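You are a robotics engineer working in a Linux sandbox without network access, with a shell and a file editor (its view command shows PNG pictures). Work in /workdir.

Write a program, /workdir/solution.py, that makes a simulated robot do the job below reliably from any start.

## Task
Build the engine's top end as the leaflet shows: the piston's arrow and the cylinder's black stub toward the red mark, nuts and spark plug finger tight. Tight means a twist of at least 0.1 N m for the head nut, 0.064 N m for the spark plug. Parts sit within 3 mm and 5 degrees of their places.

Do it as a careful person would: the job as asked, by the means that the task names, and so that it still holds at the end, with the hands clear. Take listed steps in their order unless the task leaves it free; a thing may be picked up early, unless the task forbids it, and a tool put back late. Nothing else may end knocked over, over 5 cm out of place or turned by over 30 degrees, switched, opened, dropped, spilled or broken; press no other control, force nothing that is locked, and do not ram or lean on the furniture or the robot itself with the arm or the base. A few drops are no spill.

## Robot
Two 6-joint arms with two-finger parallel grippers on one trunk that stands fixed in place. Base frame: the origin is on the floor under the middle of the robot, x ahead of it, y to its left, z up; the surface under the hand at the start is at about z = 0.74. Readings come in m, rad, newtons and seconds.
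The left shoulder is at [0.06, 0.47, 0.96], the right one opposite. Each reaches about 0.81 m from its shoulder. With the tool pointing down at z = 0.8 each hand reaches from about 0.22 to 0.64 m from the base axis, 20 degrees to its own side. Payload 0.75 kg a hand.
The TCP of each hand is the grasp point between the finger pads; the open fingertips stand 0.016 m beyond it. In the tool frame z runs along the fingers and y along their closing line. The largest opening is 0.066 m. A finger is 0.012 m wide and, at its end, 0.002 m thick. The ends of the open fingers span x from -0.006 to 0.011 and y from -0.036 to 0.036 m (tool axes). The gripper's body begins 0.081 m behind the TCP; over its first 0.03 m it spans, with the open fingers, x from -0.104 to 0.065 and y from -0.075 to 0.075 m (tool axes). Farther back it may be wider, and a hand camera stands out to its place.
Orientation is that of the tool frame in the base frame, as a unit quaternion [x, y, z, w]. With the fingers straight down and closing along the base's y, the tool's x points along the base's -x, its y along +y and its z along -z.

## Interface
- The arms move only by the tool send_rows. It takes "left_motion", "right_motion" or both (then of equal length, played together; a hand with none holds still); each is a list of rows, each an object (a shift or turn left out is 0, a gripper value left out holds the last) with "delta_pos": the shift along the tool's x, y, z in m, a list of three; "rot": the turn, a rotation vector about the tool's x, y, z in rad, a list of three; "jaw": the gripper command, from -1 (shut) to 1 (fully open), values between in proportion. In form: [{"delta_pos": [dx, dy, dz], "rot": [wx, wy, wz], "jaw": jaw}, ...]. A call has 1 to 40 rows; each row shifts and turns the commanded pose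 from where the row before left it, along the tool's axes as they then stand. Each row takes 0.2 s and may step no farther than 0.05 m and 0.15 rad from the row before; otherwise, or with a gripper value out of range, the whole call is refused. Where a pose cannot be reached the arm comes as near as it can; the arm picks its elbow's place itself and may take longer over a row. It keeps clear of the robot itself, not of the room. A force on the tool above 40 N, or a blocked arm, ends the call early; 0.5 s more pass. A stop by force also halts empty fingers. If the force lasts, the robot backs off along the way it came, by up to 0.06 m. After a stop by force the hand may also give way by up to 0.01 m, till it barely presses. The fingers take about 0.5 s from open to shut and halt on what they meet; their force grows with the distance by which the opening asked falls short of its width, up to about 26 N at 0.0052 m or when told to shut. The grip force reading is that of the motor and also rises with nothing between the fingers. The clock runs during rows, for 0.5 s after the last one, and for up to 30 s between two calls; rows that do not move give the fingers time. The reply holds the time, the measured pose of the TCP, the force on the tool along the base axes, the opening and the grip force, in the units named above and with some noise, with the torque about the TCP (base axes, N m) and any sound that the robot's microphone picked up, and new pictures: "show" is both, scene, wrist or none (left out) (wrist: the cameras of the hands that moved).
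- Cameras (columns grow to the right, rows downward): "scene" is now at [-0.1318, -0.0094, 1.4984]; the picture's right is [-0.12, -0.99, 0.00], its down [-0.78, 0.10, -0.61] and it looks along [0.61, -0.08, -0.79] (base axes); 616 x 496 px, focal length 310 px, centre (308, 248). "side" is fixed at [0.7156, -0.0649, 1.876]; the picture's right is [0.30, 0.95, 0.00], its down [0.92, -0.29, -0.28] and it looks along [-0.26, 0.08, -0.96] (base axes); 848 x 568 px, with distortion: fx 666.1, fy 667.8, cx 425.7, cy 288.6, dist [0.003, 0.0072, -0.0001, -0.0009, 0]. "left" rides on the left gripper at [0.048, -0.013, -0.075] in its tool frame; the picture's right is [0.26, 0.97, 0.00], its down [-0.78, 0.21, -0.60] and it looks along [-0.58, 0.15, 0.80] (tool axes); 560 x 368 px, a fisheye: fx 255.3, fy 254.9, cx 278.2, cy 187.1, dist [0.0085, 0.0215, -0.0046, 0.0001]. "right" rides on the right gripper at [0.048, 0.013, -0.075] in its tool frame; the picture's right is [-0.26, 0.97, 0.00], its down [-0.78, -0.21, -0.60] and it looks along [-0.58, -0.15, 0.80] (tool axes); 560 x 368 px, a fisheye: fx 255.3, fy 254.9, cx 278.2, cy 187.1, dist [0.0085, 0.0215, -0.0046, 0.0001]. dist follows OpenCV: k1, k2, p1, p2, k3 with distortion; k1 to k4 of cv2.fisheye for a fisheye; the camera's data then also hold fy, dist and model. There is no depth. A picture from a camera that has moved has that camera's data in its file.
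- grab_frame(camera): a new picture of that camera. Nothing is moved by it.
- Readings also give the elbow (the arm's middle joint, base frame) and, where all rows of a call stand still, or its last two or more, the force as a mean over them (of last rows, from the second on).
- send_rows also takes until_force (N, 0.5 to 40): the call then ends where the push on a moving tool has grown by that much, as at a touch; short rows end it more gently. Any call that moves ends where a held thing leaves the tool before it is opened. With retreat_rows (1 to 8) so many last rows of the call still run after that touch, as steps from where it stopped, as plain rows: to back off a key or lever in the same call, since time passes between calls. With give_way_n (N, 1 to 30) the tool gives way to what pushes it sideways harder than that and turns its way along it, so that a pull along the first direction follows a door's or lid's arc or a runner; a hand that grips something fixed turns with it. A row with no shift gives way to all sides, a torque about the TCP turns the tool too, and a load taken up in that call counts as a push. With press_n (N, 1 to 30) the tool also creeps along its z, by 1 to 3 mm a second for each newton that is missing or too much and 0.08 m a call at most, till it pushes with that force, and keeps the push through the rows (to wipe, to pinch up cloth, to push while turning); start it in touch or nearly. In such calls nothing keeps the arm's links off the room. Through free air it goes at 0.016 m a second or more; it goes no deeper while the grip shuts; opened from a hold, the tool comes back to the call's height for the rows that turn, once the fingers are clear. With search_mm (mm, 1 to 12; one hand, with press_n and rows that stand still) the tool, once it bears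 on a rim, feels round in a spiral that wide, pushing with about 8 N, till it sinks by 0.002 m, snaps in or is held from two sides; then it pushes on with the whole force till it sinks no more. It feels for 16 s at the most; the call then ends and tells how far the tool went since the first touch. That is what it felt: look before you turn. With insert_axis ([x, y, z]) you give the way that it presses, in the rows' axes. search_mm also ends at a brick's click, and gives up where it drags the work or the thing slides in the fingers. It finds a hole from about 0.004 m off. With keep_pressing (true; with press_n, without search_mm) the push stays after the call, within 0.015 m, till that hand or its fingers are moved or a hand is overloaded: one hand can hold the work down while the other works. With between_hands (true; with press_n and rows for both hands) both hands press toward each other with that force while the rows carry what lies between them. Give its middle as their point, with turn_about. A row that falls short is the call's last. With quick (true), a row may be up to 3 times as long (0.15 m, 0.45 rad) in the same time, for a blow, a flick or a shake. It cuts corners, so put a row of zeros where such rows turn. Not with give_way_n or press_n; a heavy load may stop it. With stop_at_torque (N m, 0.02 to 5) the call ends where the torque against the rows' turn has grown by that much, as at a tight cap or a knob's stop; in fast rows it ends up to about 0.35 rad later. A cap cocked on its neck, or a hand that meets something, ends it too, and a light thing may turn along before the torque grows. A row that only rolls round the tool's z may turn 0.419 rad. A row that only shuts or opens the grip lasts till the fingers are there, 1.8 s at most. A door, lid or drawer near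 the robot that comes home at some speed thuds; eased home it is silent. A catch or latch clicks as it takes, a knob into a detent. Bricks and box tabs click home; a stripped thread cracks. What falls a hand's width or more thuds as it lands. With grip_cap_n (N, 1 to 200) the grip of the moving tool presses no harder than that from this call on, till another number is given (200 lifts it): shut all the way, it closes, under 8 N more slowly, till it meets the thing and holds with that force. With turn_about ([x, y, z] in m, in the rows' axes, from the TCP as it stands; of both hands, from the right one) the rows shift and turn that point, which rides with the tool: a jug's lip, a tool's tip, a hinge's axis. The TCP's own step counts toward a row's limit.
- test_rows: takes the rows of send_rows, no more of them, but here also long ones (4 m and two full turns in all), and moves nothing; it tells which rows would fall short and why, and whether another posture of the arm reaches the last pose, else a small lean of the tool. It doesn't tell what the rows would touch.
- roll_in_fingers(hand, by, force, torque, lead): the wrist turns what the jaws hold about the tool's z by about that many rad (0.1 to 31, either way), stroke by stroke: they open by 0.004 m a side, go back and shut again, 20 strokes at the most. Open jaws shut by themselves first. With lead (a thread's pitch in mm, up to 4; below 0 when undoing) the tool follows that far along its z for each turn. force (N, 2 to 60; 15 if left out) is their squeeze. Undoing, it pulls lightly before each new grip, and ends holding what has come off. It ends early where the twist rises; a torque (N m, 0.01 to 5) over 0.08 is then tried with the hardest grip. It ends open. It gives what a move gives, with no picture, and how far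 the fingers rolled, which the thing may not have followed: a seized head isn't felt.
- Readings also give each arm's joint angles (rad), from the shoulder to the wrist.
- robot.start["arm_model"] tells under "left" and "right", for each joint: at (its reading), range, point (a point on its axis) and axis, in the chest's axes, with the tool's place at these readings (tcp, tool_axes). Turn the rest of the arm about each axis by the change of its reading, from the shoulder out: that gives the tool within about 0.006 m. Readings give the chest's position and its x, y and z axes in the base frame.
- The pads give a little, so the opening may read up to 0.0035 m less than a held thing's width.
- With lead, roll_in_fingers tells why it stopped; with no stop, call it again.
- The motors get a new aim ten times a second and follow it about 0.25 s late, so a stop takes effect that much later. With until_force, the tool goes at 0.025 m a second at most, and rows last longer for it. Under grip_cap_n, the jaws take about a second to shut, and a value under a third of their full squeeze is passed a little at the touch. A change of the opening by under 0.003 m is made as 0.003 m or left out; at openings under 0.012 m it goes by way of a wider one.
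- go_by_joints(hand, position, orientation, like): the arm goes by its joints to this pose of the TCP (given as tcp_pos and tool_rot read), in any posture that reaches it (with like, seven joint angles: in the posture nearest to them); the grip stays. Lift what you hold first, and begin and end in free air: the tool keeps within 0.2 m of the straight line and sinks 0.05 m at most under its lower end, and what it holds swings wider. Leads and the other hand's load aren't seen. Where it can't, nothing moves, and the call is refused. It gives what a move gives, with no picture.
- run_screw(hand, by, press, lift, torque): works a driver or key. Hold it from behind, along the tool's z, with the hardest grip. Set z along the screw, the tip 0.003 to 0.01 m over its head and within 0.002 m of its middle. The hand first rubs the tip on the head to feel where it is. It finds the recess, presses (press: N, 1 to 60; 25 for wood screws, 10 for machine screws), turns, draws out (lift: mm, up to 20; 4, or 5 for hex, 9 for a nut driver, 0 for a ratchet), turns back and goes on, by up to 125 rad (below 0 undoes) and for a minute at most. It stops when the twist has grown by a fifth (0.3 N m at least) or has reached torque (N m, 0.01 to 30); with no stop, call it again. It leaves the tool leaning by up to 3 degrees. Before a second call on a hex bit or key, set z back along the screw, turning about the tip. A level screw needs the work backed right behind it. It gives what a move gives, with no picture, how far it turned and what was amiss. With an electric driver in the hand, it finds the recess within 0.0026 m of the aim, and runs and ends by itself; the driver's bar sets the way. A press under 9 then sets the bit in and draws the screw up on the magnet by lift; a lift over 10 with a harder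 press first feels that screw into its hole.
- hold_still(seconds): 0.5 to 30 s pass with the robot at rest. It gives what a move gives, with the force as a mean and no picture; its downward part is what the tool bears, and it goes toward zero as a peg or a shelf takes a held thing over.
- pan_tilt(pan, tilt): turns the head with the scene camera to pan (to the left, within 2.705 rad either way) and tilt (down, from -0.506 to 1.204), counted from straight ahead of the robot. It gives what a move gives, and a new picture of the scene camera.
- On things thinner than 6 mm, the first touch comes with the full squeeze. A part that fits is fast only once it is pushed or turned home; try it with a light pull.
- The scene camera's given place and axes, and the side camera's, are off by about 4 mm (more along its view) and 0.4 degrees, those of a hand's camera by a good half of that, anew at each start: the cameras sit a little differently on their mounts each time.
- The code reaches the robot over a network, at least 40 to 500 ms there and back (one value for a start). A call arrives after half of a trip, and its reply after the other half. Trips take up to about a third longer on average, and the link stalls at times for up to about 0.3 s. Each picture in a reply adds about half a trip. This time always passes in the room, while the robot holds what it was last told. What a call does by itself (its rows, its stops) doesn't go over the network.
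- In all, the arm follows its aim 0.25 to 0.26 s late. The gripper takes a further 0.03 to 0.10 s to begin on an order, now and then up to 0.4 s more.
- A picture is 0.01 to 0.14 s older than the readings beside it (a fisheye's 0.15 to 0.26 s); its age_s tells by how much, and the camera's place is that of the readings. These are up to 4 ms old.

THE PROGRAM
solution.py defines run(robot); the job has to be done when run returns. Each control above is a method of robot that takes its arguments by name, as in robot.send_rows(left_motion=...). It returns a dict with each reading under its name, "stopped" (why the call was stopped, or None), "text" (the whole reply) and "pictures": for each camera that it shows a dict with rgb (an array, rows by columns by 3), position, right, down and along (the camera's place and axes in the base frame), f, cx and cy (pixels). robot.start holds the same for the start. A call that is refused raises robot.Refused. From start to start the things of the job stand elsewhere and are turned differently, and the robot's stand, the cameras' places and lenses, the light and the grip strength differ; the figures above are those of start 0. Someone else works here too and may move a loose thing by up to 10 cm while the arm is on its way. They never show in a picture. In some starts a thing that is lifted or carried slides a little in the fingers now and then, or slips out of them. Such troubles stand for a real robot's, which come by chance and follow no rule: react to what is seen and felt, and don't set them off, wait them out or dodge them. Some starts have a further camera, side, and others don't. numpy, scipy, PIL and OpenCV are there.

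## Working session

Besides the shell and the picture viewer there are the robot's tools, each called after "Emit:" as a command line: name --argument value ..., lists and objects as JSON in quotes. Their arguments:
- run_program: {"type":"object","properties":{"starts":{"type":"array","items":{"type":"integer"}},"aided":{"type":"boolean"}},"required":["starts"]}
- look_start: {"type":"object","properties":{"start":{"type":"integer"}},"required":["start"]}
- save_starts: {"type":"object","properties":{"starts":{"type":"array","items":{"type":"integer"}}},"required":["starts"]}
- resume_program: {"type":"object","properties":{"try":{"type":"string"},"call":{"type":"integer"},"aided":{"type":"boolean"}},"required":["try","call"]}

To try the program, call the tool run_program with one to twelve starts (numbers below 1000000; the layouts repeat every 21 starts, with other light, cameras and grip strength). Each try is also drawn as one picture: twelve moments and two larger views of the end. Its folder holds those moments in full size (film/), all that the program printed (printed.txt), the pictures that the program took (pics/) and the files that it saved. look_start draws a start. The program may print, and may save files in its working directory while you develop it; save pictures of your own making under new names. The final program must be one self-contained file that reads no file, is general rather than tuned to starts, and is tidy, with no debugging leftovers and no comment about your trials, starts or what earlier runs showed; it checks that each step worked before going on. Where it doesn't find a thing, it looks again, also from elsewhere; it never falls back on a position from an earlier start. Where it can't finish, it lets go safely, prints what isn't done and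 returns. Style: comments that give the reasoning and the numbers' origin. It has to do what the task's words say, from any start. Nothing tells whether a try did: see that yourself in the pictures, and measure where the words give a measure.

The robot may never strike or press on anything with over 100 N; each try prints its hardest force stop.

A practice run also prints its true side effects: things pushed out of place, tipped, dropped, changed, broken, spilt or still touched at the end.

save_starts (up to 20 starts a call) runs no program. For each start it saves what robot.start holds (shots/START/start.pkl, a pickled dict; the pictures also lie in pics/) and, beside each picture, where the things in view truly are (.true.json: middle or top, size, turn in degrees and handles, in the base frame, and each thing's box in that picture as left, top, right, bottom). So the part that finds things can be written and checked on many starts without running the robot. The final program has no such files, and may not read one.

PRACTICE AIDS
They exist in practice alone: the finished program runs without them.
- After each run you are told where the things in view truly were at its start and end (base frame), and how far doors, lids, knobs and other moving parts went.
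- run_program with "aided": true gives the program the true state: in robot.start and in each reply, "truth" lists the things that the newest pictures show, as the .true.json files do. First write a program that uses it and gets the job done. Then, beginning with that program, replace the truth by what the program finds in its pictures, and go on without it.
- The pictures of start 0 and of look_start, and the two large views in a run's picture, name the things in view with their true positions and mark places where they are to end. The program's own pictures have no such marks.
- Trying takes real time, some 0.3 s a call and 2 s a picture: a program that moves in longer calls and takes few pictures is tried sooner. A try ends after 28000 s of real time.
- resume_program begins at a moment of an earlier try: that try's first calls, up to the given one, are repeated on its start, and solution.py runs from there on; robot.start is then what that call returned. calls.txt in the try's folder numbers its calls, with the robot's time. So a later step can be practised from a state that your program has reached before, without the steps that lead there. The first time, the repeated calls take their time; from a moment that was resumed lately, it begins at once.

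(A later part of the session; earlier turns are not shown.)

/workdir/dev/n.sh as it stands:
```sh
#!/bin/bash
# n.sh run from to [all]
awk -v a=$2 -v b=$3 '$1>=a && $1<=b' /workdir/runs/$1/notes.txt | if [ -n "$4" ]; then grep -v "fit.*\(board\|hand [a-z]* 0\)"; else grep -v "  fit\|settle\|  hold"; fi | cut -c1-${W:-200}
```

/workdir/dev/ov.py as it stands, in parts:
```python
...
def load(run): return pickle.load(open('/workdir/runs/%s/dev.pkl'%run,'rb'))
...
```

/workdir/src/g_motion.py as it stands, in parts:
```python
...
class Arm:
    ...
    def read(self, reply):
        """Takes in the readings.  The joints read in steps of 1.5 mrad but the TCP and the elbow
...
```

View /workdir/view/a.png

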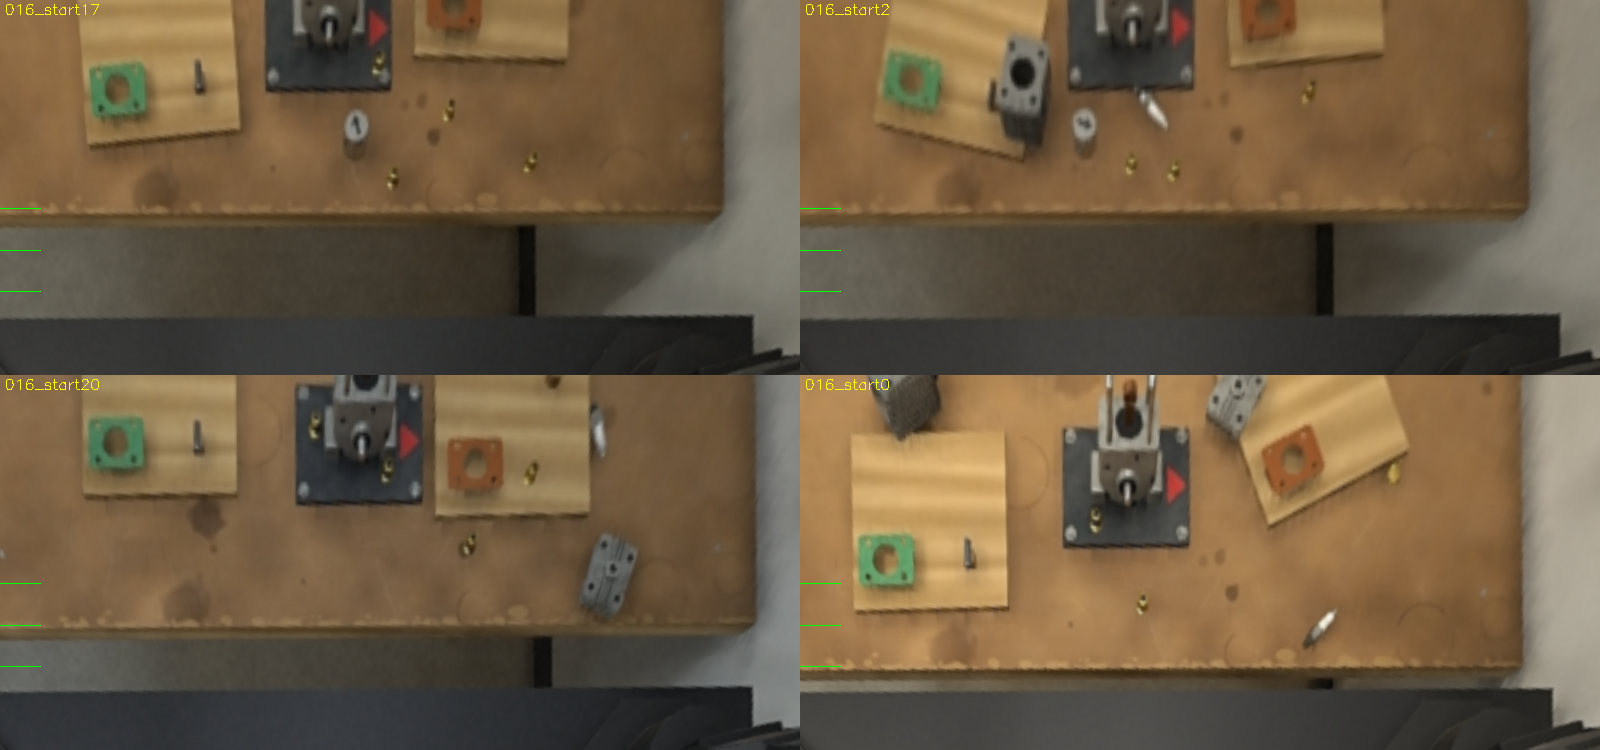

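```bash
cd /workdir && cat > dev/sends.py <<'EOF'
exec(open('/workdir/dev/ov.py').read().split("if __name__")[0])
D=load(sys.argv[1]); a,b=int(sys.argv[2]),int(sys.argv[3])
for s in D['sends']:
    if a<=s['call']<=b and s['rows']>1: r=s['reply']; d=s['side']; print(s['call'],d[0],s['rows'],(s['T'][:3,3]*1e3).round(1),'F',r[d+'_contact_force'],'w',r[d+'_grip_width'],'q',s['q'][[1,2,4]],'aim-q',((s['aim']-s['q'])*1e3).round(),'lead',(s['lead']*1e3).round(),'STOP' if r['stopped'] else '')
EOF
python dev/sends.py 016_start5 318 350; dev/n.sh 016_start5 335 360 | grep -v "TEXT\|STOPPED"; grep stub runs/016_start{0,2,5,10,12}/notes.txt | cut -c1-160
```

```text
318 l 17 [372.6 -43.7 921.7] F [-3.3, 18.4, 2.3] w 0.0627 q [0.721 1.284 1.035] aim-q [-7.  9.  5.  9.  2. -9.] lead [-3. -8. -3.  3.  3. -1.] 
320 r 11 [467.6 -40.4 972.5] F [26.3, 24.2, 4.0] w 0.0577 q [0.863 0.527 1.622] aim-q [ -0. -64.  52.  -6. -36.  -1.] lead [-1. -6. -9.  4.  5. -3.] 
321 r 13 [465.9 -40.7 980.1] F [-9.1, -7.9, -4.5] w 0.0577 q [0.848 0.53  1.625] aim-q [0. 0. 0. 0. 0. 0.] lead [  1. -28.  16.   1. -10.   2.] STOP
322 r 11 [464.2 -41.  980.5] F [-1.7, -1.6, -1.1] w 0.0577 q [0.832 0.559 1.611] aim-q [0. 0. 0. 0. 0. 0.] lead [  1. -28.  16.   1. -10.   2.] STOP
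323 r 10 [463.4 -41.7 968.9] F [26.4, 24.5, 2.6] w 0.0577 q [0.785 0.69  1.513] aim-q [ -3. -17. -40.   3.  22.   0.] lead [  1. -28.  16.   1. -10.   2.] 
324 r 14 [466.8 -41.1 971.4] F [27.2, 26.3, 3.5] w 0.0577 q [0.801 0.651 1.531] aim-q [ -3. -11. -49.   4.  28.   1.] lead [ -2.  -5. -32.   1.  14.   4.] 
326 r 13 [466.7 -41.8 974.6] F [24.1, 24.0, 4.2] w 0.0577 q [0.8   0.644 1.54 ] aim-q [ -1. -15. -30.   1.  12.  -3.] lead [ -2.  -5. -32.   1.  14.   4.] 
327 r 14 [466.6 -40.8 966.3] F [28.4, 27.2, 2.9] w 0.0577 q [0.799 0.674 1.512] aim-q [ -2. -14. -44.   2.  26.   2.] lead [ -1.  -5. -16.  -0.   0.   1.] 
328 r 13 [466.4 -42.1 969.1] F [27.0, 25.5, 3.5] w 0.0577 q [0.798 0.665 1.525] aim-q [ -1. -13. -44.   1.  22.   2.] lead [ -1.  -5. -25.  -0.   9.   2.] 
329 r 14 [466.8 -41.  974.1] F [25.3, 23.5, 3.8] w 0.0577 q [0.802 0.641 1.539] aim-q [ -2. -12. -31.   3.  14.  -3.] lead [ -1.  -1. -35.  -0.  15.   4.] 
331 r 14 [466.9 -41.5 967.7] F [28.5, 26.4, 2.8] w 0.0577 q [0.8   0.664 1.521] aim-q [ -2. -11. -47.   6.  26.  -0.] lead [ -0.  -4. -19.  -0.   3.   1.] 
332 r 13 [466.3 -41.2 974.8] F [24.9, 23.3, 3.9] w 0.0577 q [0.803 0.637 1.544] aim-q [  1. -10. -32.  -2.  13.   3.] lead [  1.  -2. -31.  -1.  13.   5.] 
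333 r 14 [465.7 -41.2 967.1] F [27.7, 26.6, 3.1] w 0.0577 q [0.802 0.664 1.525] aim-q [ -2. -10. -46.   2.  22.   5.] lead [  1.  -3. -19.  -1.   3.   2.] 
334 r 13 [467.3 -42.2 970.5] F [21.2, 19.3, 0.6] w 0.0577 q [0.806 0.645 1.538] aim-q [  1.  -7. -48.   1.  22.   7.] lead [ -0.   4. -39.  -1.  16.   4.] 
336 r 14 [465.2 -41.1 972.3] F [-21.5, -21.7, -11.4] w 0.0577 q [0.813 0.625 1.558] aim-q [0. 0. 0. 0. 0. 0.] lead [  1.   5. -39.  -2.  15.   6.] STOP
337 r 12 [467.5 -38.2 969.1] F [-22.4, -22.0, -11.8] w 0.0577 q [0.83  0.604 1.556] aim-q [0. 0. 0. 0. 0. 0.] lead [  1.   5. -39.  -2.  15.   6.] STOP
338 r 11 [467.7 -37.7 969.3] F [27.2, 26.7, 2.8] w 0.0577 q [0.828 0.607 1.551] aim-q [ -3. -33.  -2.   3.   3.  -2.] lead [  1.   5. -39.  -2.  15.   6.] 
339 r 14 [467.1 -39.6 971.6] F [-24.9, -23.0, -11.7] w 0.0577 q [0.824 0.607 1.56 ] aim-q [0. 0. 0. 0. 0. 0.] lead [ -1. -12. -10.  -1.   3.   1.] STOP
341 r 11 [467.4 -40.3 965.9] F [23.9, 24.0, 7.5] w 0.0577 q [0.791 0.69  1.494] aim-q [ -3. -22.   2.   4.  -1.  -3.] lead [ -1. -12. -10.  -1.   3.   1.] 
342 r 8 [466.9 -40.1 973.8] F [-4.9, -4.5, -12.6] w 0.0577 q [0.793 0.66  1.52 ] aim-q [ -2. -28. -25.   1.  13.   1.] lead [ -1. -12. -10.  -1.   3.   1.] 
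343 r 14 [467.6 -39.9 968.2] F [29.0, 26.7, 2.9] w 0.0577 q [0.816 0.635 1.538] aim-q [ -2. -38.   1.   0.   2.   0.] lead [ -1. -12. -10.  -1.   3.   1.] 
344 r 13 [466.8 -42.7 969.5] F [29.1, 26.9, 3.8] w 0.0577 q [0.801 0.658 1.532] aim-q [ -0. -32. -11.   1.   7.  -4.] lead [ -1. -21.   1.  -1.   2.  -0.] 
345 r 14 [466.5 -40.5 969.9] F [28.6, 25.8, 3.2] w 0.0577 q [0.806 0.648 1.533] aim-q [ -2. -31. -15.   0.  13.   1.] lead [  0. -15. -12.  -1.   8.   3.] 
346 r 14 [466.9 -42.2 969.7] F [27.8, 26.7, 3.3] w 0.0577 q [0.806 0.647 1.539] aim-q [ -3. -33. -10.   9.   5.  -7.] lead [ -1. -17.  -9.  -1.   7.   2.] 
348 r 12 [466.5 -40.9 970.3] F [-24.1, -22.2, -12.0] w 0.0577 q [0.809 0.641 1.54 ] aim-q [0. 0. 0. 0. 0. 0.] lead [  1. -12. -18.  -1.  11.   4.] STOP
349 r 10 [467.  -39.8 972. ] F [26.6, 25.6, 3.3] w 0.0577 q [0.812 0.629 1.544] aim-q [ -3. -41.  11.   5.  -5.  -1.] lead [  1. -12. -18.  -1.  11.   4.] 
350 r 13 [466.6 -40.7 970.7] F [28.2, 25.1, 3.2] w 0.0577 q [0.803 0.649 1.532] aim-q [ -4. -39.   9.   8.  -3.  -6.] lead [  0. -20.   0.  -1.   1.   1.] 
 335  874 align [1.1 0.9 0.6 -0.0 0.3 0.1] TRUE [ 10.  -3. 203.] yaw -90.0/-90 tilt 0/0 est-true [3.5 8.4 1.1]
 340  888 align [-0.9 0.6 1.1 0.0 -0.2 0.2] TRUE [  7.  -3. 204.] yaw -90.0/-89 tilt 0/0 est-true [3.2 7.6 0.6]
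 341  893 enter cylinder (0, 0) short 7.852 [-1.3 1.3 -0.1 0.6 0.6 -0.1] TRUE [  7.  -3. 199.] yaw -90.0/-90 tilt 1/1 est-true [3.7 7.6 0.3]
 347  910 align [1.7 0.4 -0.2 -0.0 -0.4 -0.3] TRUE [ 10.  -3. 203.] yaw -90.0/-90 tilt 1/1 est-true [3.1 8.1 0.3]
 351  922 align [0.0 0.3 0.7 0.2 -0.1 -0.1] TRUE [  8.  -4. 203.] yaw -90.0/-90 tilt 0/0 est-true [3.9 7.6 1.2]
 353  926 enter cylinder (0, 0) short -1.012 [0.0 -0.3 -9.0 0.1 0.1 -0.2] TRUE [  8.  -4. 190.] yaw -90.0/-90 tilt 0/0 est-true [3.4 7.5 0.5]
 354  930 advance F 0 0 0 [0.6 0.0 50.9 0.2 0.1 -0.3]
 355  933 advance F 0 0 0 [0.0 -0.1 32.6 0.1 0.2 0.1]
 356  935 advance F 0 0 0 [-0.7 0.6 17.1 0.0 0.3 -0.0]
 357  937 advance F 0 0 0 [-0.9 0.7 3.3 0.1 0.3 -0.0]
 358  938 advance F 0 0 0 [-0.7 0.6 2.9 0.0 0.3 -0.0]
 359  939 advance F 0 0 0 [-0.9 0.6 2.3 0.0 0.3 -0.0]
 360  941 advance F 3 0 0 [-0.9 1.0 1.4 0.2 0.4 -0.0]
runs/016_start0/notes.txt: 239  563 stub 239_left -1 0.6285 TRUE [-317.   95.   32.] yaw -53.0/-52 tilt 7/7 est-true [ 4.7  6.1 -0.3]
runs/016_start0/notes.txt: 241  568 stub 241_left 1 0.6285 TRUE [-317.   95.   32.] yaw -53.0/-53 tilt 7/7 est-true [ 4.8  6.  -0.3]
runs/016_start0/notes.txt: 243  573 stub 243_left -1 1.108 TRUE [-317.   95.   32.] yaw -53.0/-53 tilt 7/7 est-true [ 4.7  6.  -0.4]
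runs/016_start0/notes.txt: 273  647 stub 273_right -1 -0.1882 TRUE [ 159. -155.   27.] yaw -90.0/90 tilt 0/0 est-true [ 7.6  5.4 -0. ]
runs/016_start0/notes.txt: 275  653 stub 275_right 1 -0.5214 TRUE [ 159. -155.   27.] yaw -90.0/90 tilt 0/0 est-true [ 7.6  5.4 -0.1]
runs/016_start0/notes.txt: 277  658 stub 277_right -1 -0.5214 TRUE [ 159. -155.   27.] yaw -90.0/90 tilt 0/0 est-true [ 7.7  5.5 -0.1]
runs/016_start0/notes.txt: 279  661 stub 279_right 1 -1.067 TRUE [ 159. -155.   27.] yaw -90.0/90 tilt 0/0 est-true [ 7.7  5.5 -0.1]
runs/016_start2/notes.txt: 177  505 stub 177_left 1 -0.5834 TRUE [-152.  -97.   37.] yaw -12.0/168 tilt 0/0 est-true [-3.7  2.7  0.4]
runs/016_start2/notes.txt: 179  510 stub 179_left -1 -0.5834 TRUE [-152.  -97.   37.] yaw -12.0/168 tilt 0/0 est-true [-3.7  2.7  0.4]
runs/016_start2/notes.txt: 181  515 stub 181_left 1 -1.012 TRUE [-152.  -97.   37.] yaw -12.0/168 tilt 0/0 est-true [-3.8  2.6  0.4]
runs/016_start5/notes.txt: 228  583 stub 228_left -1 0.4568 TRUE [-143.  113.   32.] yaw 3.0/3 tilt 10/10 est-true [-1.7  3.   1.6]
runs/016_start5/notes.txt: 230  587 stub 230_left 1 0.4568 TRUE [-143.  113.   32.] yaw 3.0/3 tilt 10/10 est-true [-1.8  3.1  1.6]
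runs/016_start5/notes.txt: 232  592 stub 232_left -1 0.9149 TRUE [-143.  113.   32.] yaw 3.0/3 tilt 10/10 est-true [-1.8  3.   1.6]
runs/016_start5/notes.txt: 262  667 stub 262_right -1 0.3842 TRUE [ -40. -144.   27.] yaw -91.0/89 tilt 0/0 est-true [4.1 7.  0.2]
runs/016_start5/notes.txt: 264  671 stub 264_right 1 0.3842 TRUE [ -40. -144.   27.] yaw -91.0/89 tilt 0/1 est-true [4.1 7.  0.2]
runs/016_start5/notes.txt: 266  675 stub 266_right -1 0.722 TRUE [ -40. -144.   27.] yaw -91.0/89 tilt 0/1 est-true [4.1 7.  0.2]
runs/016_start5/notes.txt: 268  682 stub 268_right 1 0.722 TRUE [ -40. -144.   27.] yaw -91.0/89 tilt 0/1 est-true [4.1 7.1 0.2]
runs/016_start5/notes.txt: 298  768 stub 298_left -1 0.4417 TRUE [ -42. -136.   27.] yaw -1.0/-0 tilt 0/0 est-true [-2.   1.6  0.4]
runs/016_start5/notes.txt: 300  773 stub 300_left 1 0.4417 TRUE [ -42. -136.   27.] yaw -1.0/-0 tilt 0/0 est-true [-2.   1.6  0.4]
runs/016_start5/notes.txt: 302  777 stub 302_left -1 0.9811 TRUE [ -42. -136.   27.] yaw -1.0/-0 tilt 0/0 est-true [-2.   1.6  0.5]
runs/016_start10/notes.txt: 245  642 stub 245_left -1 0.5654 TRUE [-251.  110.   31.] yaw -24.0/-25 tilt 9/9 est-true [-1.9  1.   2.7]
runs/016_start10/notes.txt: 247  645 stub 247_left 1 0.5654 TRUE [-252.  110.   31.] yaw -24.0/-25 tilt 9/9 est-true [-1.7  0.7  2.6]
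runs/016_start10/notes.txt: 249  649 stub 249_left -1 1.147 TRUE [-252.  110.   31.] yaw -24.0/-25 tilt 9/9 est-true [-1.6  0.6  2.5]
runs/016_start10/notes.txt: 275  708 stub 275_right 1 -0.3494 TRUE [-105. -143.   27.] yaw -105.0/-106 tilt 0/0 est-true [2.5 5.  0.9]
runs/016_start10/notes.txt: 277  712 stub 277_right -1 -0.3494 TRUE [-105. -143.   27.] yaw -105.0/-106 tilt 0/0 est-true [2.4 5.  1. ]
runs/016_start10/notes.txt: 279  716 stub 279_right 1 -0.6496 TRUE [-105. -143.   27.] yaw -105.0/-106 tilt 0/0 est-true [2.5 5.  0.9]
runs/016_start10/notes.txt: 281  722 stub 281_right -1 -0.6496 TRUE [-105. -143.   27.] yaw -105.0/-105 tilt 0/0 est-true [2.6 5.2 1. ]
runs/016_start12/notes.txt: 311  898 stub 311_left -1 0.2856 TRUE [-410.   17.   36.] yaw -107.0/-107 tilt 10/11 est-true [ 6.   7.4 -1.4]
runs/016_start12/notes.txt: 313  902 stub 313_left 1 0.2856 TRUE [-411.   17.   36.] yaw -107.0/-107 tilt 10/11 est-true [ 5.9  7.4 -1.3]
runs/016_start12/notes.txt: 315  907 stub 315_left -1 0.2856 TRUE [-410.   17.   36.] yaw -107.0/-107 tilt 10/11 est-true [ 5.8  7.5 -1.3]
runs/016_start12/notes.txt: 317  911 stub 317_left 1 0.2856 TRUE [-410.   17.   36.] yaw -107.0/-107 tilt 10/11 est-true [ 5.8  7.4 -1.3]
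runs/016_start12/notes.txt: 349 1002 stub 349_right -1 0.5465 TRUE [-101. -149.   27.] yaw -90.0/90 tilt 0/1 est-true [ 5.3  7.3 -0.2]
runs/016_start12/notes.txt: 351 1006 stub 351_right 1 0.5465 TRUE [-101. -149.   27.] yaw -90.0/90 tilt 0/1 est-true [ 5.3  7.2 -0.2]
runs/016_start12/notes.txt: 353 1010 stub 353_right -1 0.7866 TRUE [-101. -149.   27.] yaw -90.0/90 tilt 0/1 est-true [ 5.4  7.2 -0.3]
runs/016_start12/notes.txt: 355 1017 stub 355_right 1 0.2586 TRUE [-101. -149.   27.] yaw -90.0/90 tilt 0/1 est-true [ 5.4  7.3 -0.2]
```

```bash
cd /workdir; wc -l src/* dev/*.py; ls; ls tries 2>/dev/null | tail -20
```

```text
   125 src/a_geom.py
   121 src/b_shape.py
   234 src/c_view.py
   227 src/d_parts.py
    72 src/e_arm.py
    85 src/f_belief.py
   137 src/g_motion.py
   298 src/h_rig.py
   123 src/j_spot.py
   278 src/k_find.py
   289 src/m_handle.py
   460 src/p_job.py
    59 dev/base.py
    35 dev/cam.py
    18 dev/close.py
    18 dev/closeups.py
    12 dev/col.py
    19 dev/det.py
    17 dev/det2.py
     8 dev/detsum.py
    11 dev/fing0.py
    36 dev/fing1.py
    31 dev/fing2.py
    45 dev/fing3.py
    36 dev/fit_eng.py
    61 dev/fit_parts.py
    14 dev/fithead.py
    32 dev/fitmodel.py
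    33 dev/fitnut.py
    31 dev/fitplug.py
     9 dev/fr.py
     8 dev/fr2.py
    43 dev/gl.py
     7 dev/glsum.py
    94 dev/harness.py
    23 dev/kin.py
    39 dev/kinerr.py
    39 dev/m_resp.py
    10 dev/main.py
    10 dev/mklay.py
    15 dev/mont.py
    35 dev/ov.py
    43 dev/plan.py
    20 dev/plancheck.py
    15 dev/rect.py
     4 dev/sends.py
     8 dev/stub.py
    10 dev/summ.py
    13 dev/surv.py
    33 dev/t1.py
     7 dev/t2.py
    17 dev/tau.py
    13 dev/tau2.py
    10 dev/tau3.py
    14 dev/top.py
     6 dev/v.py
    27 dev/why.py
    43 dev/xlib.py
  3580 total
__pycache__
dev
pics
runs
shots
solution.py
src
start0
view
```

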